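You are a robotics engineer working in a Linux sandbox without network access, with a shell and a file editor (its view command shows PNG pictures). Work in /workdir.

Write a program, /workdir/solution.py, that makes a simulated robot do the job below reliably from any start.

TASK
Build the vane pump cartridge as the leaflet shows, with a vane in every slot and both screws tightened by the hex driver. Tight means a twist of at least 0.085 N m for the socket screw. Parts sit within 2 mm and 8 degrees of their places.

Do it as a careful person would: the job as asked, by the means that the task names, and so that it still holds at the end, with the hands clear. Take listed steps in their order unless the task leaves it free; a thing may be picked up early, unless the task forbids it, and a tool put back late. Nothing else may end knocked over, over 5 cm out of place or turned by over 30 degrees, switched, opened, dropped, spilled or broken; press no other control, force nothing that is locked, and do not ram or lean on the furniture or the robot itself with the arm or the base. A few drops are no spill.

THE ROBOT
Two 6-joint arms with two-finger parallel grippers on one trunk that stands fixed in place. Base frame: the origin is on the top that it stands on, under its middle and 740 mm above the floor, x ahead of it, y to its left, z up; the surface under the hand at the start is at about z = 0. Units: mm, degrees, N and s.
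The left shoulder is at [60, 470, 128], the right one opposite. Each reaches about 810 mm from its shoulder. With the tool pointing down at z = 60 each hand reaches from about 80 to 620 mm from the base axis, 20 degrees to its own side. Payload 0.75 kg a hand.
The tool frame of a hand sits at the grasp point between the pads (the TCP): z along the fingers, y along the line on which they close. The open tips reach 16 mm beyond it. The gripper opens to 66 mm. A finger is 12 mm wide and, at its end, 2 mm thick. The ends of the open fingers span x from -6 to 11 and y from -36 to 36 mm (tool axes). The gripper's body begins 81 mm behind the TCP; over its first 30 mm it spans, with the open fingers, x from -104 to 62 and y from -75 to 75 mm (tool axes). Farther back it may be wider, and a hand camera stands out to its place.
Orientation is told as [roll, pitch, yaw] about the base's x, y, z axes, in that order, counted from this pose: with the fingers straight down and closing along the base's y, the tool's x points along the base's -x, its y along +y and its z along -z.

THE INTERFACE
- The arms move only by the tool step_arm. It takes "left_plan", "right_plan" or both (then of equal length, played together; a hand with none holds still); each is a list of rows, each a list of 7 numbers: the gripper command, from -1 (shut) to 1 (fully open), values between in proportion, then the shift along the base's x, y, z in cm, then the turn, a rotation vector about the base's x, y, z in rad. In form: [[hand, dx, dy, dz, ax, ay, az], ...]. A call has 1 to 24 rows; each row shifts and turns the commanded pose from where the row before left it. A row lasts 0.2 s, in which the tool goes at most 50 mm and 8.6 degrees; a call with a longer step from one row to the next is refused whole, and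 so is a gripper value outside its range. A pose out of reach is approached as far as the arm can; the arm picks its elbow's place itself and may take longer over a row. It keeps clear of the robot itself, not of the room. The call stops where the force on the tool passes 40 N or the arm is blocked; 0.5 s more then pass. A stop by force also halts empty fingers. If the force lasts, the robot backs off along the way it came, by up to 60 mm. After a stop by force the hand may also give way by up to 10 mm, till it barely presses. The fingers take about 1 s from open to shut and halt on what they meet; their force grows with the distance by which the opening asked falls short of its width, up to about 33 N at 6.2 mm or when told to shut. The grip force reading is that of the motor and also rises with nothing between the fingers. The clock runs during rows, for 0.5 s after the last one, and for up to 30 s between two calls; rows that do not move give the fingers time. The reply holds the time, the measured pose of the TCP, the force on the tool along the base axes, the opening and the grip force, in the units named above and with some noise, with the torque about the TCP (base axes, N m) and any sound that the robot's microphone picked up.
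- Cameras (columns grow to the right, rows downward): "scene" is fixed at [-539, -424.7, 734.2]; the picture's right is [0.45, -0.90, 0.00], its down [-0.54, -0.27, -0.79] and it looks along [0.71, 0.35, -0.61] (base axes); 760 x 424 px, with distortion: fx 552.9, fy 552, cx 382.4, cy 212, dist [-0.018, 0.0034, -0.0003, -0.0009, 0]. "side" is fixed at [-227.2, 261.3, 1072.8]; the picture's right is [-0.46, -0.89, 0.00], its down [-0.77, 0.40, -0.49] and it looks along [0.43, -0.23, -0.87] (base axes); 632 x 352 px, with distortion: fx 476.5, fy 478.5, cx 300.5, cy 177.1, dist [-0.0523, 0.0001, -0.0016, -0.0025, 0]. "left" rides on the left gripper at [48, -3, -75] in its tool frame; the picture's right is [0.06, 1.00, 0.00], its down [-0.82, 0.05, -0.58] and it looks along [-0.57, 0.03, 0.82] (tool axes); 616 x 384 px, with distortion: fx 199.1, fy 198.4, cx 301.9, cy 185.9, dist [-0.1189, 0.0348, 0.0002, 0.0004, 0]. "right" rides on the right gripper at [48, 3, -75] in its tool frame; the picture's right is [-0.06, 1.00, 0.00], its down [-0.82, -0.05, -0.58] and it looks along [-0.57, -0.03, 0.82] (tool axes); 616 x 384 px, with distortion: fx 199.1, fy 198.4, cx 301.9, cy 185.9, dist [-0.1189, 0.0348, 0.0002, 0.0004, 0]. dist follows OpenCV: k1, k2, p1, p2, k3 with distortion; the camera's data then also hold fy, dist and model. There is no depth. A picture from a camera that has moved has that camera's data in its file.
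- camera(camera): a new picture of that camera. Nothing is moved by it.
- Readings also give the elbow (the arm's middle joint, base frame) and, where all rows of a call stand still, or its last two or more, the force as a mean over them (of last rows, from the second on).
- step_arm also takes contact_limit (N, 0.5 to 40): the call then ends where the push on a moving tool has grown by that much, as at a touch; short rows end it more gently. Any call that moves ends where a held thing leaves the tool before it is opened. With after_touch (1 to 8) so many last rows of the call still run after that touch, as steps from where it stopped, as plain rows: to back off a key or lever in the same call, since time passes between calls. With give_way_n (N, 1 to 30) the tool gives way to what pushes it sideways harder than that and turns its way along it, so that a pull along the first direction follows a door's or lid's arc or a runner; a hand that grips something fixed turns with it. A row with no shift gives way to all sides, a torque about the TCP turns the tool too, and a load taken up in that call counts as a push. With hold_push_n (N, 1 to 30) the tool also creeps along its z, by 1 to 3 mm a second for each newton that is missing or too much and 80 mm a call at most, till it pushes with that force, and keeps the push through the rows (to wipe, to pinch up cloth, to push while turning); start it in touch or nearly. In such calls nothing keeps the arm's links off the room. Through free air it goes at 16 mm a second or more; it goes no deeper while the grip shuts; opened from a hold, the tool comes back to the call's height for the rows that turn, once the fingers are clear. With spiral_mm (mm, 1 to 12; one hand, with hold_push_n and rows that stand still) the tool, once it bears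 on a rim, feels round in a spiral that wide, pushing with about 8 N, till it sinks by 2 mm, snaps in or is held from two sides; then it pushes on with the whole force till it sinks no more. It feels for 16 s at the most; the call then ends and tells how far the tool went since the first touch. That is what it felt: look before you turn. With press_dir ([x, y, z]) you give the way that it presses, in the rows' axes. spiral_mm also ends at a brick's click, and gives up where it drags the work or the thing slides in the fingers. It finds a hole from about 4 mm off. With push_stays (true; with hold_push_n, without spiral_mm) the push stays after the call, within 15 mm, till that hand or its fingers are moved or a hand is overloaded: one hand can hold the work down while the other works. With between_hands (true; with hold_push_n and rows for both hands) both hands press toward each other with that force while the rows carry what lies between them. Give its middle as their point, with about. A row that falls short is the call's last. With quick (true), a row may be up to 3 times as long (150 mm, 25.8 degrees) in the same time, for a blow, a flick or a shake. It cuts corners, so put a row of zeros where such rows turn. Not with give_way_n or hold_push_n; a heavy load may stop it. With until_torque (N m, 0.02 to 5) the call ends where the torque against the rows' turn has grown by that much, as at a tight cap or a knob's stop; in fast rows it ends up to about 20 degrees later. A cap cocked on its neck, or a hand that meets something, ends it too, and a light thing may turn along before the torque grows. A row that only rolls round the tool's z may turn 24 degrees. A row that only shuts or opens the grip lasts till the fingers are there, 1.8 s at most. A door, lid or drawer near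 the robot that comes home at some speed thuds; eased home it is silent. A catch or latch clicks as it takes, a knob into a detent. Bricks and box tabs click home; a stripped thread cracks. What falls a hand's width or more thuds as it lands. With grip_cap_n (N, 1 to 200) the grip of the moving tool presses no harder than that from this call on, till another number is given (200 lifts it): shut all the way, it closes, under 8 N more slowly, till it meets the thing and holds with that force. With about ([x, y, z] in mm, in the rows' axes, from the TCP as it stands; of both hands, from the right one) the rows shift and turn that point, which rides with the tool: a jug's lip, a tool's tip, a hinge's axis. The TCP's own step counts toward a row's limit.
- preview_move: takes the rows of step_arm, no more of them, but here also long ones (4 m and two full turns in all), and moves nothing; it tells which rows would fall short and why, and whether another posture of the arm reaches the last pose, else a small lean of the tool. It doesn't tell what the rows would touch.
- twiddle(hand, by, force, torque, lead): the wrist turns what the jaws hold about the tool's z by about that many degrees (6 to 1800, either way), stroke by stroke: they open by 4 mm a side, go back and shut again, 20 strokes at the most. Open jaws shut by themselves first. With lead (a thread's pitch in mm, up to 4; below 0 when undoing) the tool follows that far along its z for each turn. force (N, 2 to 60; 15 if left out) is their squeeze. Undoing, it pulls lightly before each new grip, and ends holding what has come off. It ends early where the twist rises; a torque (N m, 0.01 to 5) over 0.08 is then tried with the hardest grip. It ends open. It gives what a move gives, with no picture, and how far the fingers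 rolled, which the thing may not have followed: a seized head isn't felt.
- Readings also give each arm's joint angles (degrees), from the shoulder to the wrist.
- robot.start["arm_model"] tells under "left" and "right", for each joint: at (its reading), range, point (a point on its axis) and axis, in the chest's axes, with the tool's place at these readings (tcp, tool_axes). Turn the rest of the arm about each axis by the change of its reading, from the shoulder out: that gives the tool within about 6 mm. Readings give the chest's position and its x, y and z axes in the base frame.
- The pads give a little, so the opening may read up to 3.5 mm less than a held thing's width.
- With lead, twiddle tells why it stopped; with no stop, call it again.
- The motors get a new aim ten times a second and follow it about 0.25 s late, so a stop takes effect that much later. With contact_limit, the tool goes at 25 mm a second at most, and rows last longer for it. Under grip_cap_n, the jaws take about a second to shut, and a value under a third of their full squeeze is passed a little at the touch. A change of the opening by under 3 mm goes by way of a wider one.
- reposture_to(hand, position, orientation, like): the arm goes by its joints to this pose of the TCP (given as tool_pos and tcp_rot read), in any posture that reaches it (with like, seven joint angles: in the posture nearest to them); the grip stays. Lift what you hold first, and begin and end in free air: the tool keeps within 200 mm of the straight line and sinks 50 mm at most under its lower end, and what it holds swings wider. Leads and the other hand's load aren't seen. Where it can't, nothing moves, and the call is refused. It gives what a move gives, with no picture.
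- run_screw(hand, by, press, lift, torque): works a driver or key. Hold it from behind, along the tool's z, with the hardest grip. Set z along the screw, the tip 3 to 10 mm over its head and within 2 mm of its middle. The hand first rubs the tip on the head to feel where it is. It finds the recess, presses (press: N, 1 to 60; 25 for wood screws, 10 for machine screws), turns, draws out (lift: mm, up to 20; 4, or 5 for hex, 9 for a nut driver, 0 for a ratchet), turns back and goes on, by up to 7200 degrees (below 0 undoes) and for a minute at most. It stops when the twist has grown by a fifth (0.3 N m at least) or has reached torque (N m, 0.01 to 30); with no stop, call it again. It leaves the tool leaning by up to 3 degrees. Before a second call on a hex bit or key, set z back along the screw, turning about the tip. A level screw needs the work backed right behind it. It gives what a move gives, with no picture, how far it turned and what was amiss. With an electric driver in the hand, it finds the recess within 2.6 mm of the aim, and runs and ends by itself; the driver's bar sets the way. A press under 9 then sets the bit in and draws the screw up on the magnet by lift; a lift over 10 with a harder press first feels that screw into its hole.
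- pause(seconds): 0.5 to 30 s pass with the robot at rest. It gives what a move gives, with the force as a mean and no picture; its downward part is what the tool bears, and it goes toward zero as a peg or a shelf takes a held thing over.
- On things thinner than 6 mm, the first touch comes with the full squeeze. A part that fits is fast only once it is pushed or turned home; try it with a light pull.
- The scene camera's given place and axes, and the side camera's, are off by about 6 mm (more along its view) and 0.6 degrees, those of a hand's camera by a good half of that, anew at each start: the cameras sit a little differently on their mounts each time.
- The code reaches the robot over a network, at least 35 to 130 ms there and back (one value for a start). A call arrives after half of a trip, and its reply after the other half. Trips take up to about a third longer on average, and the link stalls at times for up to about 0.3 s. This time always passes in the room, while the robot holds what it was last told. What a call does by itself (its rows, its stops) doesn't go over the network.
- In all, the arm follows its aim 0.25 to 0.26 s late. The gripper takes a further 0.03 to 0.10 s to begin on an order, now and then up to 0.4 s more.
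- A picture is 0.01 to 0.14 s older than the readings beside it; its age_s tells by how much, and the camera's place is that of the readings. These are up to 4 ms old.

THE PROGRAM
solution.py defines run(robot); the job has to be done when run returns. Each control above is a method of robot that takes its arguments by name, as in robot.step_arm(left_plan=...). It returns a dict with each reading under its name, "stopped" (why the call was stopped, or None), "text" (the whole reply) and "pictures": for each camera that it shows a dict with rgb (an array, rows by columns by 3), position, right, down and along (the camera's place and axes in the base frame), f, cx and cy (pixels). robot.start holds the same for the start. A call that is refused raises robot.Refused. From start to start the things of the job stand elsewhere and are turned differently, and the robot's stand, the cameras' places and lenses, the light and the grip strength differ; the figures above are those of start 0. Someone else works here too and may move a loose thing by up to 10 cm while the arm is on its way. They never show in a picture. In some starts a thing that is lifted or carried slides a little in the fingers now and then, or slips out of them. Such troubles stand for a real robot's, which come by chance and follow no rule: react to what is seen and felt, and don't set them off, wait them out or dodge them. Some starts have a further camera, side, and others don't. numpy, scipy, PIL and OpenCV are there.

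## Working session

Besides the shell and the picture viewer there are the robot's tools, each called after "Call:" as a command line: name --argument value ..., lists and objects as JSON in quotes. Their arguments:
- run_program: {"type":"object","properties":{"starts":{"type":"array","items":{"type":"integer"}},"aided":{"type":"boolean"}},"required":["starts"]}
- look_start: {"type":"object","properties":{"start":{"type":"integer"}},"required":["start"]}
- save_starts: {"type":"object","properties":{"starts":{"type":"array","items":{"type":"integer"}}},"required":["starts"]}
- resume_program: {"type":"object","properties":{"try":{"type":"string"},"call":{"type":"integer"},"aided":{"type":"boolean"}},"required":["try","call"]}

Start 0 reads:
t: 0.0
left_tool_pos: [395.6, 469.4, 203.3]
left_tcp_rot: [0.1, 0.8, 0.0]
left_contact_force: [-1.2, 0.1, -0.3]
left_ft_torque: [0.01, 0.0, -0.01]
left_grip_width: 66.0
left_grip_force: 0.2
left_joint angles: [0.1, -3.8, 0.0, 99.2, -0.1, 85.4, 0.1]
left_elbow: [100.0, 470.0, 431.1]
right_tool_pos: [315.1, -342.6, 323.3]
right_tcp_rot: [-0.4, 0.7, 0.0]
right_contact_force: [0.1, -0.2, -0.1]
right_ft_torque: [-0.02, 0.04, 0.02]
right_grip_width: 66.0
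right_grip_force: 0.0
right_joint angles: [26.6, -11.0, 0.0, 83.7, 0.0, 108.1, 26.5]
right_elbow: [61.0, -468.9, 433.8]
chest position: [-0.0, 0.1, 128.2]
chest axes: [[1.0, -0.0002, 0.0], [0.0002, 1.0, 0.0], [0.0, 0.0, 1.0]]
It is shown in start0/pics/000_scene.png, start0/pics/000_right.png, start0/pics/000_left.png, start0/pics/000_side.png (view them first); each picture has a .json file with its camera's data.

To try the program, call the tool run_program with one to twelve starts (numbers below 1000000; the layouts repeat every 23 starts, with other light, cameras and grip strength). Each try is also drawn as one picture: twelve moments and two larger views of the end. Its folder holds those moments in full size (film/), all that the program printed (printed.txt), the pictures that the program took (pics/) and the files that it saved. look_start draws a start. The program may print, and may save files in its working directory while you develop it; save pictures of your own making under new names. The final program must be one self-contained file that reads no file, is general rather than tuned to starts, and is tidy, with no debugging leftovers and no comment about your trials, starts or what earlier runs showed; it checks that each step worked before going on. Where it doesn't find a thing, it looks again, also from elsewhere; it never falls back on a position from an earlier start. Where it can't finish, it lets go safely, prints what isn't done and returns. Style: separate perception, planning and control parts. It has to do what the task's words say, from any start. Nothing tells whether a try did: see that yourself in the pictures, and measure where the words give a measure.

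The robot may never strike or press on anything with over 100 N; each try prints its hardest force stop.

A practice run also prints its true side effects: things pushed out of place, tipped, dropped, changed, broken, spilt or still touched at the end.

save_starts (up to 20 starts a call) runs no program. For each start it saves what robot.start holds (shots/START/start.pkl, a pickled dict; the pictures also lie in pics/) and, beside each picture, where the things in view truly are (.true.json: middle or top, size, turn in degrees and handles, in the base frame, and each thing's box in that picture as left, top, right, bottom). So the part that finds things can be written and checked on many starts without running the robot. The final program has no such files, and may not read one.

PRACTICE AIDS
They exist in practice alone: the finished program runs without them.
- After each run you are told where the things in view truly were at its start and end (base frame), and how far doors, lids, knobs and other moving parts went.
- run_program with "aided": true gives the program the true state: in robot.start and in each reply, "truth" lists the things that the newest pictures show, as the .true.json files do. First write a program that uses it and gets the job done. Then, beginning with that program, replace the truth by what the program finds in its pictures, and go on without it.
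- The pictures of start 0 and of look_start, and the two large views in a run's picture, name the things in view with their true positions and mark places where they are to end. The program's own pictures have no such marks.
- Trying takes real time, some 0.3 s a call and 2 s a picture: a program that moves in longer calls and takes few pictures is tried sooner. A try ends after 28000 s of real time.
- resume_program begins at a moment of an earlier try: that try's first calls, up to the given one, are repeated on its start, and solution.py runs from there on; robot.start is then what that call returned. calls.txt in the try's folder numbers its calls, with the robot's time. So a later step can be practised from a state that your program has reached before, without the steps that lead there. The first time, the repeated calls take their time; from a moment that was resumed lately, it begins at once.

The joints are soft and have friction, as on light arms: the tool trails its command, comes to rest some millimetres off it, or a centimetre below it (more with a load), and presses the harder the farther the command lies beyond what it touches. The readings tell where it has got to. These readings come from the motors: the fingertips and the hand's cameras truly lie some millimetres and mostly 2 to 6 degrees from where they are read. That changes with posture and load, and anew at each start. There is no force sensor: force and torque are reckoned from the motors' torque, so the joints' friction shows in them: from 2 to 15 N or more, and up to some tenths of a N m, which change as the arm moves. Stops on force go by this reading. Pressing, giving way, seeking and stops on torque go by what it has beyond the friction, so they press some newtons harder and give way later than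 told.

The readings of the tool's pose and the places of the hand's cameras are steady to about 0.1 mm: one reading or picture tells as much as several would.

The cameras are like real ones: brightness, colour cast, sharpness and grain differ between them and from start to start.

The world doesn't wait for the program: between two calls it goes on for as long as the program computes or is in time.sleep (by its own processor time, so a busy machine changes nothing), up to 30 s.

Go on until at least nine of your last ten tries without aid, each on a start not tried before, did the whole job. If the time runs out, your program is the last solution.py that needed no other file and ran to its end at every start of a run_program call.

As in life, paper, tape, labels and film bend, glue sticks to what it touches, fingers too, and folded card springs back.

```bash
cd /workdir; ls -laR . | head -50; for f in start0/pics/*.json; do echo $f; cat $f; echo; done; nproc; free -g; python3 -c "import cv2, scipy, numpy; print(cv2.__version__, scipy.__version__, numpy.__version__)"; pip list 2>/dev/null
```

```text
.:
total 16
drwxr-xr-x  4 agent agent 4096 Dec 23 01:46 .
drwxr-xr-x 22 root  root  4096 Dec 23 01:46 ..
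drwxr-xr-x  2 agent agent 4096 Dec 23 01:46 pics
drwxr-xr-x  3 agent agent 4096 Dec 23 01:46 start0

./pics:
total 8
drwxr-xr-x 2 agent agent 4096 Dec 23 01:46 .
drwxr-xr-x 4 agent agent 4096 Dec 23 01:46 ..

./start0:
total 12
drwxr-xr-x 3 agent agent 4096 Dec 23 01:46 .
drwxr-xr-x 4 agent agent 4096 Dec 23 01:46 ..
drwxr-xr-x 2 agent agent 4096 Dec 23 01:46 pics

./start0/pics:
total 1428
drwxr-xr-x 2 agent agent   4096 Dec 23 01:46 .
drwxr-xr-x 3 agent agent   4096 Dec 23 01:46 ..
-rw-r--r-- 1 agent agent    273 Jan  1  1970 000_left.json
-rw-r--r-- 1 agent agent 257474 Jan  1  1970 000_left.png
-rw-r--r-- 1 agent agent    275 Jan  1  1970 000_right.json
-rw-r--r-- 1 agent agent 360643 Jan  1  1970 000_right.png
-rw-r--r-- 1 agent agent    274 Jan  1  1970 000_scene.json
-rw-r--r-- 1 agent agent 450478 Jan  1  1970 000_scene.png
-rw-r--r-- 1 agent agent    277 Jan  1  1970 000_side.json
-rw-r--r-- 1 agent agent 362338 Jan  1  1970 000_side.png
start0/pics/000_left.json
{"position": [347.7, 467.4, 278.9], "right": [-0.0606, 0.9981, 0.0046], "down": [0.8243, 0.0474, 0.5642], "along": [0.5629, 0.0381, -0.8257], "f": 199.1, "cx": 301.9, "cy": 185.9, "fy": 198.4, "dist": [-0.1189, 0.0348, 0.0002, 0.0004, 0], "model": "radial", "age_s": 0.042}
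start0/pics/000_right.json
{"position": [268.1, -339.9, 397.9], "right": [0.0582, 0.9983, -0.0053], "down": [0.8233, -0.045, 0.5659], "along": [0.5646, -0.0374, -0.8245], "f": 199.1, "cx": 301.9, "cy": 185.9, "fy": 198.4, "dist": [-0.1189, 0.0348, 0.0002, 0.0004, 0], "model": "radial", "age_s": 0.053}
start0/pics/000_scene.json
{"position": [-539.0, -424.7, 734.2], "right": [0.4453, -0.8954, 0.0], "down": [-0.5443, -0.2707, -0.794], "along": [0.711, 0.3536, -0.6079], "f": 552.9, "cx": 382.4, "cy": 212.0, "fy": 552.0, "dist": [-0.018, 0.0034, -0.0003, -0.0009, 0], "model": "radial", "age_s": 0.083}
start0/pics/000_side.json
{"position": [-227.2, 261.3, 1072.8], "right": [-0.4616, -0.8871, 0.0], "down": [-0.774, 0.4027, -0.4886], "along": [0.4335, -0.2256, -0.8725], "f": 476.5, "cx": 300.5, "cy": 177.1, "fy": 478.5, "dist": [-0.0523, 0.0001, -0.0016, -0.0025, 0], "model": "radial", "age_s": 0.075}
2
               total        used        free      shared  buff/cache   available
Mem:               3           0           3           0           0           3
Swap:              0           0           0
4.12.0 1.16.1 2.3.5
```

View /workdir/start0/pics/000_scene.png

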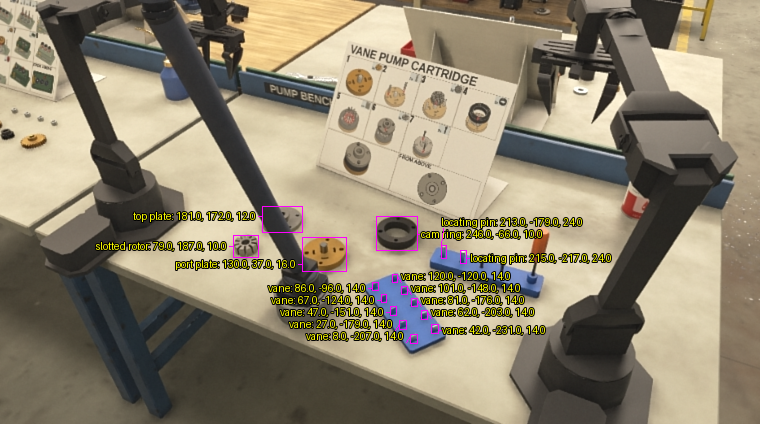

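View /workdir/start0/pics/000_side.png

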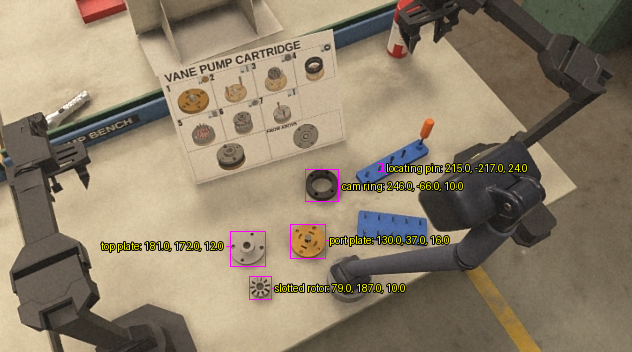

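View /workdir/start0/pics/000_left.png

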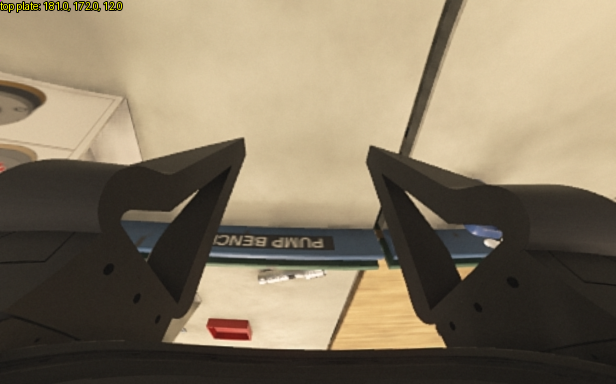

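View /workdir/start0/pics/000_right.png

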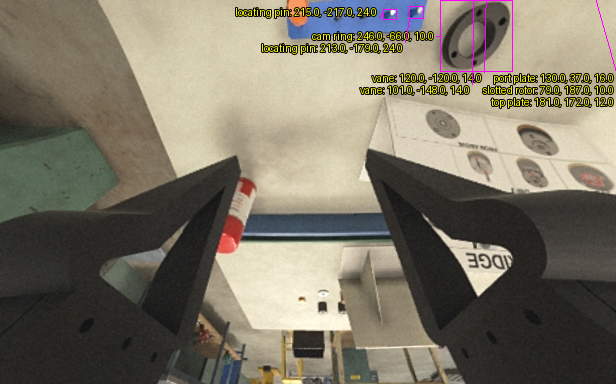

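Call:
save_starts --starts '[0,1,2,3,4,5,6,7,8,9,10,11]'

```text
shots/0: start.pkl, pics/000_scene.true.json, pics/000_right.true.json, pics/000_left.true.json, pics/000_side.true.json
shots/1: start.pkl, pics/000_scene.true.json, pics/000_right.true.json, pics/000_left.true.json, pics/000_side.true.json
shots/2: start.pkl, pics/000_scene.true.json, pics/000_right.true.json, pics/000_left.true.json, pics/000_side.true.json
shots/3: start.pkl, pics/000_scene.true.json, pics/000_right.true.json, pics/000_left.true.json, pics/000_side.true.json
shots/4: start.pkl, pics/000_scene.true.json, pics/000_right.true.json, pics/000_left.true.json, pics/000_side.true.json
shots/5: start.pkl, pics/000_scene.true.json, pics/000_right.true.json, pics/000_left.true.json, pics/000_side.true.json
shots/6: start.pkl, pics/000_scene.true.json, pics/000_right.true.json, pics/000_left.true.json, pics/000_side.true.json
shots/7: start.pkl, pics/000_scene.true.json, pics/000_right.true.json, pics/000_left.true.json, pics/000_side.true.json
shots/8: start.pkl, pics/000_scene.true.json, pics/000_right.true.json, pics/000_left.true.json, pics/000_side.true.json
shots/9: start.pkl, pics/000_scene.true.json, pics/000_right.true.json, pics/000_left.true.json, pics/000_side.true.json
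shots/10: start.pkl, pics/000_scene.true.json, pics/000_right.true.json, pics/000_left.true.json, pics/000_side.true.json
shots/11: start.pkl, pics/000_scene.true.json, pics/000_right.true.json, pics/000_left.true.json, pics/000_side.true.json
```

Call:
save_starts --starts '[12,13,14,15,16,17,18,19,20,21,22]'

```text
shots/12: start.pkl, pics/000_scene.true.json, pics/000_right.true.json, pics/000_left.true.json, pics/000_side.true.json
shots/13: start.pkl, pics/000_scene.true.json, pics/000_right.true.json, pics/000_left.true.json, pics/000_side.true.json
shots/14: start.pkl, pics/000_scene.true.json, pics/000_right.true.json, pics/000_left.true.json, pics/000_side.true.json
shots/15: start.pkl, pics/000_scene.true.json, pics/000_right.true.json, pics/000_left.true.json, pics/000_side.true.json
shots/16: start.pkl, pics/000_scene.true.json, pics/000_right.true.json, pics/000_left.true.json, pics/000_side.true.json
shots/17: start.pkl, pics/000_scene.true.json, pics/000_right.true.json, pics/000_left.true.json, pics/000_side.true.json
shots/18: start.pkl, pics/000_scene.true.json, pics/000_right.true.json, pics/000_left.true.json, pics/000_side.true.json
shots/19: start.pkl, pics/000_scene.true.json, pics/000_right.true.json, pics/000_left.true.json, pics/000_side.true.json
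shots/20: start.pkl, pics/000_scene.true.json, pics/000_right.true.json, pics/000_left.true.json, pics/000_side.true.json
shots/21: start.pkl, pics/000_scene.true.json, pics/000_right.true.json, pics/000_left.true.json, pics/000_side.true.json
shots/22: start.pkl, pics/000_scene.true.json, pics/000_right.true.json, pics/000_left.true.json, pics/000_side.true.json
```

```bash
cd /workdir; ls shots/0/pics; cat shots/0/pics/000_scene.true.json; echo; python3 -c "
import pickle
d=pickle.load(open('shots/0/start.pkl','rb'))
for k,v in d.items():
    if k!='pictures': print(k,':',v)
for k,v in d['pictures'].items():
    print(k,{a:(b if a!='rgb' else b.shape) for a,b in v.items()})
"
```

```text
000_left.json
000_left.png
000_left.true.json
000_right.json
000_right.png
000_right.true.json
000_scene.json
000_scene.png
000_scene.true.json
000_side.json
000_side.png
000_side.true.json
{"time_s": 0.0, "things": [{"name": "port plate", "centre": [130.0, 37.0, 16.0], "size": [84.0, 84.0, 32.0], "yaw": -100.0, "tilt": 0, "foot_top_z": [0.0, 32.0], "box": [302, 237, 346, 271]}, {"name": "cam ring", "centre": [246.0, -66.0, 10.0], "size": [84.0, 84.0, 20.0], "yaw": -98.0, "tilt": 0, "foot_top_z": [0.0, 20.0], "box": [376, 216, 417, 250]}, {"name": "slotted rotor", "centre": [79.0, 187.0, 10.0], "size": [46.0, 47.0, 20.0], "yaw": -2.0, "tilt": 0, "foot_top_z": [0.0, 20.0], "box": [233, 235, 258, 257]}, {"name": "top plate", "centre": [181.0, 172.0, 12.0], "size": [84.0, 84.0, 23.0], "yaw": -164.0, "tilt": 0, "foot_top_z": [0.0, 23.0], "box": [262, 206, 302, 232]}, {"name": "vane", "centre": [86.0, -96.0, 14.0], "size": [11.0, 3.0, 20.0], "yaw": -35.0, "tilt": 0, "foot_top_z": [4.0, 24.0], "box": [372, 282, 378, 290]}, {"name": "vane", "centre": [67.0, -124.0, 14.0], "size": [11.0, 3.0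, 20.0], "yaw": -35.0, "tilt": 0, "foot_top_z": [4.0, 24.0], "box": [381, 294, 386, 302]}, {"name": "vane", "centre": [47.0, -151.0, 14.0], "size": [11.0, 3.0, 20.0], "yaw": -35.0, "tilt": 0, "foot_top_z": [4.0, 24.0], "box": [390, 306, 396, 315]}, {"name": "vane", "centre": [27.0, -179.0, 14.0], "size": [11.0, 3.0, 20.0], "yaw": -35.0, "tilt": 0, "foot_top_z": [4.0, 24.0], "box": [399, 320, 406, 329]}, {"name": "vane", "centre": [8.0, -207.0, 14.0], "size": [11.0, 3.0, 20.0], "yaw": -35.0, "tilt": 0, "foot_top_z": [4.0, 24.0], "box": [410, 334, 417, 343]}, {"name": "vane", "centre": [120.0, -120.0, 14.0], "size": [11.0, 3.0, 20.0], "yaw": -35.0, "tilt": 0, "foot_top_z": [4.0, 24.0], "box": [392, 274, 397, 282]}, {"name": "vane", "centre": [101.0, -148.0, 14.0], "size": [11.0, 3.0, 20.0], "yaw": -35.0, "tilt": 0, "foot_top_z": [4.0, 24.0], "box": [401, 286, 407, 294]}, {"name": "vane", "centre": [81.0, -176.0, 14.0], "size": [11.0, 3.0, 20.0], "yaw": -35.0, "tilt": 0, "foot_top_z": [4.0, 24.0], "box": [411, 298, 417, 306]}, {"name": "vane", "centre": [62.0, -203.0, 14.0], "size": [11.0, 3.0, 20.0], "yaw": -35.0, "tilt": 0, "foot_top_z": [4.0, 24.0], "box": [421, 310, 427, 319]}, {"name": "vane", "centre": [42.0, -231.0, 14.0], "size": [11.0, 3.0, 20.0], "yaw": -35.0, "tilt": 0, "foot_top_z": [4.0, 24.0], "box": [431, 324, 438, 333]}, {"name": "locating pin", "centre": [213.0, -179.0, 24.0], "size": [8.0, 8.0, 40.0], "yaw": -87.0, "tilt": 0, "foot_top_z": [4.0, 44.0], "box": [441, 245, 446, 258]}, {"name": "locating pin", "centre": [215.0, -217.0, 24.0], "size": [8.0, 8.0, 40.0], "yaw": -87.0, "tilt": 0, "foot_top_z": [4.0, 44.0], "box": [460, 250, 466, 263]}]}
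stopped : None
text : t: 0.0
left_tool_pos: [395.6, 469.4, 203.3]
left_tcp_rot: [0.1, 0.8, 0.0]
left_contact_force: [-1.2, 0.1, -0.3]
left_ft_torque: [0.01, 0.0, -0.01]
left_grip_width: 66.0
left_grip_force: 0.2
left_joint angles: [0.1, -3.8, 0.0, 99.2, -0.1, 85.4, 0.1]
left_elbow: [100.0, 470.0, 431.1]
right_tool_pos: [315.1, -342.6, 323.3]
right_tcp_rot: [-0.4, 0.7, 0.0]
right_contact_force: [0.1, -0.2, -0.1]
right_ft_torque: [-0.02, 0.04, 0.02]
right_grip_width: 66.0
right_grip_force: 0.0
right_joint angles: [26.6, -11.0, 0.0, 83.7, 0.0, 108.1, 26.5]
right_elbow: [61.0, -468.9, 433.8]
chest position: [-0.0, 0.1, 128.2]
chest axes: [[1.0, -0.0002, 0.0], [0.0002, 1.0, 0.0], [0.0, 0.0, 1.0]]
t : 0.0
left_tool_pos : [395.6, 469.4, 203.3]
left_tcp_rot : [0.1, 0.8, 0.0]
left_contact_force : [-1.2, 0.1, -0.3]
left_ft_torque : [0.01, 0.0, -0.01]
left_grip_width : 66.0
left_grip_force : 0.2
left_joint angles : [0.1, -3.8, 0.0, 99.2, -0.1, 85.4, 0.1]
left_elbow : [100.0, 470.0, 431.1]
right_tool_pos : [315.1, -342.6, 323.3]
right_tcp_rot : [-0.4, 0.7, 0.0]
right_contact_force : [0.1, -0.2, -0.1]
right_ft_torque : [-0.02, 0.04, 0.02]
right_grip_width : 66.0
right_grip_force : 0.0
right_joint angles : [26.6, -11.0, 0.0, 83.7, 0.0, 108.1, 26.5]
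right_elbow : [61.0, -468.9, 433.8]
chest position : [-0.0, 0.1, 128.2]
chest axes : [[1.0, -0.0002, 0.0], [0.0002, 1.0, 0.0], [0.0, 0.0, 1.0]]
arm_model : {'left': {'at': [0.15, -3.77, 0.0, 99.18, -0.1, 85.42, 0.11], 'range': [[-175.0, 175.0], [-104.0, 70.0], [0.0, 0.0], [2.0, 178.0], [-175.0, 175.0], [-105.0, 126.0], [-175.0, 175.0]], 'point': [[60.0, 470.0, -48.0], [60.0, 470.0, 0.0], [60.0, 470.0, 0.0], [99.7, 469.9, 303.3], [298.8, 469.4, 284.4], [398.4, 469.1, 275.0], [396.9, 469.3, 170.3]], 'axis': [[0.0, 0.0, -1.0], [0.0026, 1.0, 0.0], [0.0, 0.0, 0.0], [0.0026, 1.0, 0.0], [-0.9955, 0.0026, 0.0943], [0.0027, 1.0, 0.0018], [0.0145, -0.0018, 0.9999]], 'slides': [False, False, False, False, False, False, False], 'tcp': [395.6, 469.5, 75.3], 'tool_axes': [[-0.9999, -0.0001, 0.0137], [-0.0001, 1.0, 0.0018], [-0.0137, 0.0018, -0.9999]]}, 'right': {'at': [26.58, -10.99, 0.0, 83.73, -0.02, 108.07, 26.49], 'range': [[-175.0, 175.0], [-104.0, 70.0], [0.0, 0.0], [2.0, 178.0], [-175.0, 175.0], [-105.0, 126.0], [-175.0, 175.0]], 'point': [[60.0, -470.0, -48.0], [60.0, -470.0, 0.0], [60.0, -470.0, 0.0], [61.1, -469.4, 305.9], [231.9, -384.0, 365.2], [317.3, -341.3, 394.9], [316.0, -341.9, 290.2]], 'axis': [[0.0, 0.0, 1.0], [-0.4474, 0.8943, 0.0], [0.0, 0.0, 0.0], [-0.4474, 0.8943, 0.0], [0.8541, 0.4273, 0.2967], [-0.4473, 0.8944, -0.0003], [-0.0124, -0.0066, -0.9999]], 'slides': [False, False, False, False, False, False, False], 'tcp': [314.9, -342.6, 195.2], 'tool_axes': [[-0.9999, -0.0005, 0.0116], [-0.0006, 1.0, -0.0066], [-0.0116, -0.0066, -0.9999]]}}
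scene {'position': array([-539. , -424.7,  734.2]), 'right': array([ 0.4453, -0.8954,  0.    ]), 'down': array([-0.5443, -0.2707, -0.794 ]), 'along': array([ 0.711 ,  0.3536, -0.6079]), 'f': 552.9, 'cx': 382.4, 'cy': 212.0, 'fy': 552.0, 'dist': array([-0.018 ,  0.0034, -0.0003, -0.0009,  0.    ]), 'model': 'radial', 'age_s': 0.083, 'rgb': (424, 760, 3)}
right {'position': array([ 268.1, -339.9,  397.9]), 'right': array([ 0.0582,  0.9983, -0.0053]), 'down': array([ 0.8233, -0.045 ,  0.5659]), 'along': array([ 0.5646, -0.0374, -0.8245]), 'f': 199.1, 'cx': 301.9, 'cy': 185.9, 'fy': 198.4, 'dist': array([-0.1189,  0.0348,  0.0002,  0.0004,  0.    ]), 'model': 'radial', 'age_s': 0.053, 'rgb': (384, 616, 3)}
left {'position': array([347.7, 467.4, 278.9]), 'right': array([-0.0606,  0.9981,  0.0046]), 'down': array([0.8243, 0.0474, 0.5642]), 'along': array([ 0.5629,  0.0381, -0.8257]), 'f': 199.1, 'cx': 301.9, 'cy': 185.9, 'fy': 198.4, 'dist': array([-0.1189,  0.0348,  0.0002,  0.0004,  0.    ]), 'model': 'radial', 'age_s': 0.042, 'rgb': (384, 616, 3)}
side {'position': array([-227.2,  261.3, 1072.8]), 'right': array([-0.4616, -0.8871,  0.    ]), 'down': array([-0.774 ,  0.4027, -0.4886]), 'along': array([ 0.4335, -0.2256, -0.8725]), 'f': 476.5, 'cx': 300.5, 'cy': 177.1, 'fy': 478.5, 'dist': array([-0.0523,  0.0001, -0.0016, -0.0025,  0.    ]), 'model': 'radial', 'age_s': 0.075, 'rgb': (352, 632, 3)}
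```

```bash
cd /workdir; mkdir -p v; cat > mont.py <<'E'
import pickle,cv2,numpy as np,json,glob
ims=[]
for s in range(23):
    d=pickle.load(open(f'shots/{s}/start.pkl','rb'))
    p=d['pictures']
    print(s,{k:(v['rgb'].shape[:2],round(v['f'])) for k,v in p.items()},p['scene']['position'],d['left_tool_pos'],d['right_tool_pos'],d['chest position'], d['arm_model']['left']['point'][0])
    im=cv2.resize(p['scene']['rgb'][...,::-1],(760,424)).copy()
    cv2.putText(im,str(s),(5,25),0,1,(0,255,255),2)
    ims.append(im)
ims.append(ims[0]*0)
for k in range(4):
    a=ims[k*6:k*6+6]
    cv2.imwrite(f'v/m{k}.png',np.vstack([np.hstack(a[i*2:i*2+2]) for i in range(3)]))
for s in range(23):
    th={}
    for f in glob.glob(f'shots/{s}/pics/*.true.json'):
        for t in json.load(open(f))['things']:
            th[(t['name'],tuple(t['centre']))]=t
    print(s,[(t['name'],t['centre'][:2],t['yaw']) for t in th.values() if t['name']!='vane'], 'vanes',sum(t['name']=='vane' for t in th.values()), np.mean([t['centre'] for t in th.values() if t['name']=='vane'],0))
E
python3 mont.py
```

```text
0 {'scene': ((424, 760), 553), 'right': ((384, 616), 199), 'left': ((384, 616), 199), 'side': ((352, 632), 476)} [-539.  -424.7  734.2] [395.6, 469.4, 203.3] [315.1, -342.6, 323.3] [-0.0, 0.1, 128.2] [60.0, 470.0, -48.0]
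1 {'scene': ((424, 760), 553), 'right': ((384, 616), 199), 'left': ((384, 616), 199), 'side': ((352, 632), 476)} [ 401.9   -5.3 1117.3] [331.4, 473.4, 267.1] [395.0, -470.3, 203.0] [-0.1, 0.0, 127.9] [60.0, 470.0, -48.0]
2 {'scene': ((424, 760), 488), 'right': ((384, 616), 199), 'left': ((384, 616), 199), 'side': ((352, 632), 476)} [-296.3 -639.1  701.7] [395.3, 469.3, 203.5] [290.1, -301.3, 317.7] [-0.2, -0.1, 128.0] [60.0, 470.0, -48.0]
3 {'scene': ((424, 760), 553), 'right': ((384, 616), 199), 'left': ((384, 616), 199), 'side': ((352, 632), 476)} [-249.8  405.5  822.6] [288.6, 353.5, 268.9] [289.2, 9.9, 210.7] [0.0, -0.2, 128.0] [60.0, 470.0, -48.0]
4 {'scene': ((424, 760), 553), 'right': ((384, 616), 199), 'left': ((384, 616), 199), 'side': ((352, 632), 392)} [-405.4 -775.3  444.7] [395.4, 469.4, 203.2] [332.3, -392.7, 325.8] [0.1, 0.0, 128.0] [60.0, 470.0, -48.0]
5 {'scene': ((424, 760), 490), 'right': ((384, 616), 199), 'left': ((384, 616), 199), 'side': ((352, 632), 476)} [-399.8 -494.7  826.5] [396.5, 469.5, 241.6] [322.7, -387.0, 247.6] [-0.2, 0.0, 128.0] [60.0, 470.0, -48.0]
6 {'scene': ((424, 760), 553), 'right': ((384, 616), 199), 'left': ((384, 616), 199), 'side': ((352, 632), 476)} [-383.2 -833.5  486.7] [396.2, 470.4, 248.1] [312.4, -487.4, 254.3] [0.0, 0.0, 128.0] [60.0, 470.0, -48.0]
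7 {'scene': ((424, 760), 553), 'right': ((384, 616), 199), 'left': ((384, 616), 199), 'side': ((352, 632), 476)} [ -17.5 -594.3  944.2] [395.9, 470.8, 203.5] [286.5, -438.7, 333.4] [-0.0, -0.1, 128.0] [60.0, 470.0, -48.0]
8 {'scene': ((424, 760), 542), 'right': ((384, 616), 199), 'left': ((384, 616), 199), 'side': ((352, 632), 412)} [-377.  -573.6  841.2] [395.9, 469.8, 238.6] [292.3, -447.5, 244.7] [-0.1, 0.0, 128.0] [60.0, 470.0, -48.0]
9 {'scene': ((424, 760), 467), 'right': ((384, 616), 199), 'left': ((384, 616), 199), 'side': ((352, 632), 476)} [-154.7 -609.6  774.8] [396.6, 470.7, 273.3] [319.4, -331.6, 279.3] [-0.0, 0.0, 128.1] [60.0, 470.0, -48.0]
10 {'scene': ((424, 760), 553), 'right': ((384, 616), 199), 'left': ((384, 616), 199), 'side': ((352, 632), 476)} [-248.4 -479.2  928.8] [287.3, -11.0, 211.3] [322.2, -462.4, 298.5] [0.0, 0.1, 128.1] [60.0, 470.0, -48.0]
11 {'scene': ((424, 760), 553), 'right': ((384, 616), 199), 'left': ((384, 616), 199), 'side': ((352, 632), 476)} [464.5 761.9 465.7] [296.0, 364.0, 342.8] [288.6, 0.8, 210.8] [0.0, 0.0, 128.1] [60.0, 470.0, -48.0]
12 {'scene': ((424, 760), 553), 'right': ((384, 616), 199), 'left': ((384, 616), 199), 'side': ((352, 632), 457)} [683.1 565.9 740.4] [341.7, 436.2, 258.3] [395.4, -470.8, 203.2] [0.0, -0.2, 128.0] [60.0, 470.0, -48.0]
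13 {'scene': ((424, 760), 553), 'right': ((384, 616), 199), 'left': ((384, 616), 199), 'side': ((352, 632), 329)} [-456.1 -730.5  466.1] [396.5, 470.4, 256.8] [319.4, -385.1, 261.5] [0.0, 0.0, 128.1] [60.0, 470.0, -48.0]
14 {'scene': ((424, 760), 448), 'right': ((384, 616), 199), 'left': ((384, 616), 199), 'side': ((352, 632), 320)} [-184.5 -675.1  771.9] [395.6, 469.3, 232.3] [357.5, -383.8, 238.5] [0.1, -0.1, 128.0] [60.0, 470.0, -48.0]
15 {'scene': ((424, 760), 553), 'right': ((384, 616), 199), 'left': ((384, 616), 199), 'side': ((352, 632), 476)} [ 592.4 -814.9  373.4] [395.5, 469.1, 203.3] [312.3, -433.1, 327.2] [0.0, 0.0, 128.0] [60.0, 470.0, -48.0]
16 {'scene': ((424, 760), 538), 'right': ((384, 616), 199), 'left': ((384, 616), 199), 'side': ((352, 632), 476)} [-471.3 -558.4  706.3] [396.9, 470.7, 275.3] [309.3, -361.3, 280.8] [0.0, -0.3, 128.0] [60.0, 470.0, -48.0]
17 {'scene': ((424, 760), 529), 'right': ((384, 616), 199), 'left': ((384, 616), 199), 'side': ((352, 632), 476)} [-385.9 -611.5  828.3] [395.8, 470.5, 203.4] [314.4, -440.2, 309.4] [0.1, -0.0, 128.0] [60.0, 470.0, -48.0]
18 {'scene': ((424, 760), 542), 'right': ((384, 616), 199), 'left': ((384, 616), 199), 'side': ((352, 632), 471)} [523.8 626.1 827.5] [311.8, 477.2, 288.2] [395.4, -469.5, 203.6] [0.0, 0.1, 127.7] [60.0, 470.0, -48.0]
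19 {'scene': ((424, 760), 553), 'right': ((384, 616), 199), 'left': ((384, 616), 199), 'side': ((352, 632), 431)} [-370.6 -474.5  816.1] [288.6, -3.3, 214.1] [321.1, -374.2, 291.2] [0.2, 0.1, 127.9] [60.0, 470.0, -48.0]
20 {'scene': ((424, 760), 553), 'right': ((384, 616), 199), 'left': ((384, 616), 199), 'side': ((352, 632), 476)} [-127.6 -538.9  970.6] [288.5, -9.2, 210.7] [387.5, -412.7, 282.3] [-0.1, 0.0, 127.9] [60.0, 470.0, -48.0]
21 {'scene': ((424, 760), 477), 'right': ((384, 616), 199), 'left': ((384, 616), 199), 'side': ((352, 632), 456)} [-430.4 -555.4  758.5] [396.8, 470.3, 270.7] [279.7, -355.9, 275.2] [-0.0, -0.1, 127.8] [60.0, 470.0, -48.0]
22 {'scene': ((424, 760), 553), 'right': ((384, 616), 199), 'left': ((384, 616), 199), 'side': ((352, 632), 392)} [861.4 939.1 497.4] [291.0, 337.5, 274.2] [395.6, -469.3, 203.5] [0.1, -0.0, 128.0] [60.0, 470.0, -48.0]
0 [('port plate', [130.0, 37.0], -100.0), ('cam ring', [246.0, -66.0], -98.0), ('slotted rotor', [79.0, 187.0], -2.0), ('top plate', [181.0, 172.0], -164.0), ('locating pin', [213.0, -179.0], -87.0), ('locating pin', [215.0, -217.0], -87.0)] vanes 10 [  64.1 -163.5   14. ]
1 [('port plate', [176.0, 24.0], -167.0), ('cam ring', [224.0, -116.0], 35.0), ('slotted rotor', [250.0, -302.0], -20.0), ('top plate', [-3.0, -184.0], 131.0), ('locating pin', [28.0, 150.0], 93.0), ('locating pin', [26.0, 188.0], 93.0)] vanes 10 [178.  236.7  14. ]
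2 [('port plate', [257.0, 170.0], 148.0), ('cam ring', [252.0, 19.0], -116.0), ('slotted rotor', [25.0, 221.0], -138.0), ('top plate', [179.0, 336.0], -100.0), ('locating pin', [287.0, -132.0], -119.0), ('locating pin', [269.0, -166.0], -119.0)] vanes 10 [  76.8 -253.3   14. ]
3 [('port plate', [153.0, 18.0], -175.0), ('cam ring', [210.0, -319.0], -101.0), ('slotted rotor', [126.0, -149.0], 80.0), ('top plate', [64.0, -310.0], 56.0), ('locating pin', [-22.0, 132.0], 66.0), ('locating pin', [-7.0, 166.0], 66.0)] vanes 10 [176.5 265.   14. ]
4 [('port plate', [116.0, 28.0], -19.0), ('cam ring', [270.0, 189.0], -176.0), ('slotted rotor', [120.0, 275.0], -79.0), ('top plate', [-5.0, 235.0], -87.0), ('locating pin', [187.0, -86.0], -83.0), ('locating pin', [192.0, -123.0], -83.0)] vanes 10 [  50.4 -214.    14. ]
5 [('port plate', [210.0, -118.0], -84.0), ('cam ring', [12.0, 118.0], -31.0), ('slotted rotor', [202.0, -2.0], -125.0), ('top plate', [207.0, 102.0], 72.0), ('locating pin', [260.0, -227.0], -109.0), ('locating pin', [248.0, -262.0], -109.0), ('socket screw', [235.0, -298.0], -109.0)] vanes 9 [  63.44444444 -226.66666667   14.        ]
6 [('port plate', [215.0, -20.0], -52.0), ('cam ring', [35.0, 131.0], 38.0), ('slotted rotor', [179.0, 178.0], -90.0), ('top plate', [153.0, 327.0], -25.0), ('locating pin', [188.0, -174.0], -64.0), ('locating pin', [205.0, -208.0], -64.0)] vanes 10 [  88.5 -212.8   14. ]
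7 [('port plate', [139.0, 10.0], -98.0), ('cam ring', [-13.0, 269.0], 130.0), ('slotted rotor', [188.0, 347.0], -176.0), ('top plate', [126.0, 154.0], -109.0), ('locating pin', [278.0, -82.0], -105.0), ('locating pin', [268.0, -118.0], -105.0)] vanes 10 [  97.2 -209.    14. ]
8 [('port plate', [177.0, -11.0], -153.0), ('cam ring', [85.0, 239.0], 137.0), ('slotted rotor', [18.0, 103.0], -123.0), ('top plate', [323.0, 213.0], -174.0), ('locating pin', [217.0, -207.0], -106.0), ('locating pin', [207.0, -244.0], -106.0)] vanes 10 [  64.3 -180.5   14. ]
9 [('port plate', [188.0, 38.0], -110.0), ('cam ring', [67.0, 154.0], 100.0), ('slotted rotor', [53.0, 299.0], 133.0), ('top plate', [251.0, 213.0], -175.0), ('locating pin', [229.0, -73.0], -79.0), ('locating pin', [237.0, -111.0], -79.0)] vanes 10 [  88.4 -145.    14. ]
10 [('port plate', [115.0, 34.0], 6.0), ('cam ring', [108.0, 177.0], -120.0), ('slotted rotor', [54.0, 319.0], -17.0), ('top plate', [248.0, 144.0], 164.0), ('locating pin', [226.0, -68.0], -86.0), ('locating pin', [229.0, -105.0], -86.0)] vanes 10 [  98.8 -180.5   14. ]
11 [('port plate', [231.0, -75.0], 120.0), ('cam ring', [49.0, -142.0], -86.0), ('slotted rotor', [310.0, -232.0], -106.0), ('top plate', [132.0, -279.0], -62.0), ('locating pin', [100.0, 87.0], 124.0), ('locating pin', [78.0, 119.0], 124.0)] vanes 10 [246.4 203.8  14. ]
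12 [('port plate', [15.0, 136.0], 75.0), ('cam ring', [215.0, -227.0], -101.0), ('slotted rotor', [151.0, 66.0], 110.0), ('top plate', [144.0, -39.0], -10.0), ('locating pin', [143.0, 148.0], 92.0), ('locating pin', [142.0, 186.0], 92.0)] vanes 10 [268.9 207.5  14. ]
13 [('port plate', [174.0, -95.0], -46.0), ('cam ring', [105.0, 97.0], -90.0), ('slotted rotor', [259.0, 214.0], -108.0), ('top plate', [265.0, 103.0], -2.0), ('locating pin', [149.0, -251.0], -70.0), ('locating pin', [162.0, -287.0], -70.0)] vanes 10 [  39.8 -195.    14. ]
14 [('port plate', [161.0, 99.0], 1.0), ('cam ring', [104.0, 216.0], 9.0), ('slotted rotor', [-19.0, 158.0], 110.0), ('top plate', [287.0, 322.0], -118.0), ('locating pin', [207.0, 0.0], -64.0), ('locating pin', [223.0, -34.0], -64.0)] vanes 10 [  72.6 -236.2   14. ]
15 [('port plate', [228.0, 53.0], -8.0), ('cam ring', [63.0, 316.0], 146.0), ('slotted rotor', [118.0, -26.0], 123.0), ('top plate', [114.0, 187.0], -175.0), ('locating pin', [155.0, -273.0], -73.0), ('locating pin', [165.0, -309.0], -73.0)] vanes 10 [  35.  -187.1   14. ]
16 [('port plate', [128.0, 36.0], -112.0), ('cam ring', [3.0, 134.0], 113.0), ('slotted rotor', [-89.0, 301.0], -72.0), ('top plate', [8.0, 315.0], 177.0), ('locating pin', [135.0, -103.0], -57.0), ('locating pin', [156.0, -134.0], -57.0)] vanes 10 [  24. -168.   14.]
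17 [('port plate', [196.0, -6.0], -15.0), ('cam ring', [-4.0, 121.0], 86.0), ('slotted rotor', [66.0, 276.0], -112.0), ('top plate', [245.0, 208.0], -38.0), ('locating pin', [204.0, -162.0], -64.0), ('locating pin', [220.0, -196.0], -64.0)] vanes 10 [  35.8 -189.    14. ]
18 [('port plate', [174.0, -6.0], 18.0), ('cam ring', [180.0, -177.0], 118.0), ('slotted rotor', [222.0, -354.0], -95.0), ('top plate', [-44.0, -315.0], 141.0), ('locating pin', [29.0, 94.0], 94.0), ('locating pin', [27.0, 132.0], 94.0)] vanes 10 [243.8 201.1  14. ]
19 [('port plate', [217.0, 78.0], -50.0), ('cam ring', [28.0, 160.0], -62.0), ('slotted rotor', [76.0, 312.0], 35.0), ('top plate', [239.0, 241.0], -7.0), ('locating pin', [221.0, -63.0], -70.0), ('locating pin', [234.0, -99.0], -70.0)] vanes 10 [  79.7 -210.5   14. ]
20 [('port plate', [129.0, 44.0], 119.0), ('cam ring', [138.0, 247.0], 177.0), ('slotted rotor', [125.0, 343.0], 119.0), ('top plate', [249.0, 8.0], 8.0), ('locating pin', [200.0, -98.0], -105.0), ('locating pin', [191.0, -135.0], -105.0)] vanes 10 [  21.5 -236.4   14. ]
21 [('port plate', [130.0, -80.0], -82.0), ('cam ring', [118.0, 64.0], -78.0), ('slotted rotor', [69.0, 167.0], -122.0), ('top plate', [288.0, 297.0], -21.0), ('locating pin', [220.0, -194.0], -67.0), ('locating pin', [235.0, -229.0], -67.0), ('socket screw', [249.0, -264.0], -67.0), ('socket screw', [264.0, -299.0], -67.0), ('hex driver', [286.0, -351.0], -67.0), ('screw block', [253.0, -273.0], -67.0), ('lid', [550.0, -500.0], -85.0), ('vane block', [48.0, -261.0], -65.0), ('penetrating oil can', [550.0, -500.0], -85.0), ('leaflet', [454.0, -50.0], -83.0), ('oil can', [550.0, 820.0], -95.0)] vanes 1 [  96. -313.   14.]
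22 [('port plate', [147.0, -79.0], -6.0), ('cam ring', [215.0, -390.0], -68.0), ('slotted rotor', [-33.0, -112.0], 91.0), ('top plate', [176.0, -210.0], -100.0), ('locating pin', [12.0, 113.0], 68.0), ('locating pin', [27.0, 148.0], 68.0)] vanes 10 [238.5 154.9  14. ]
```

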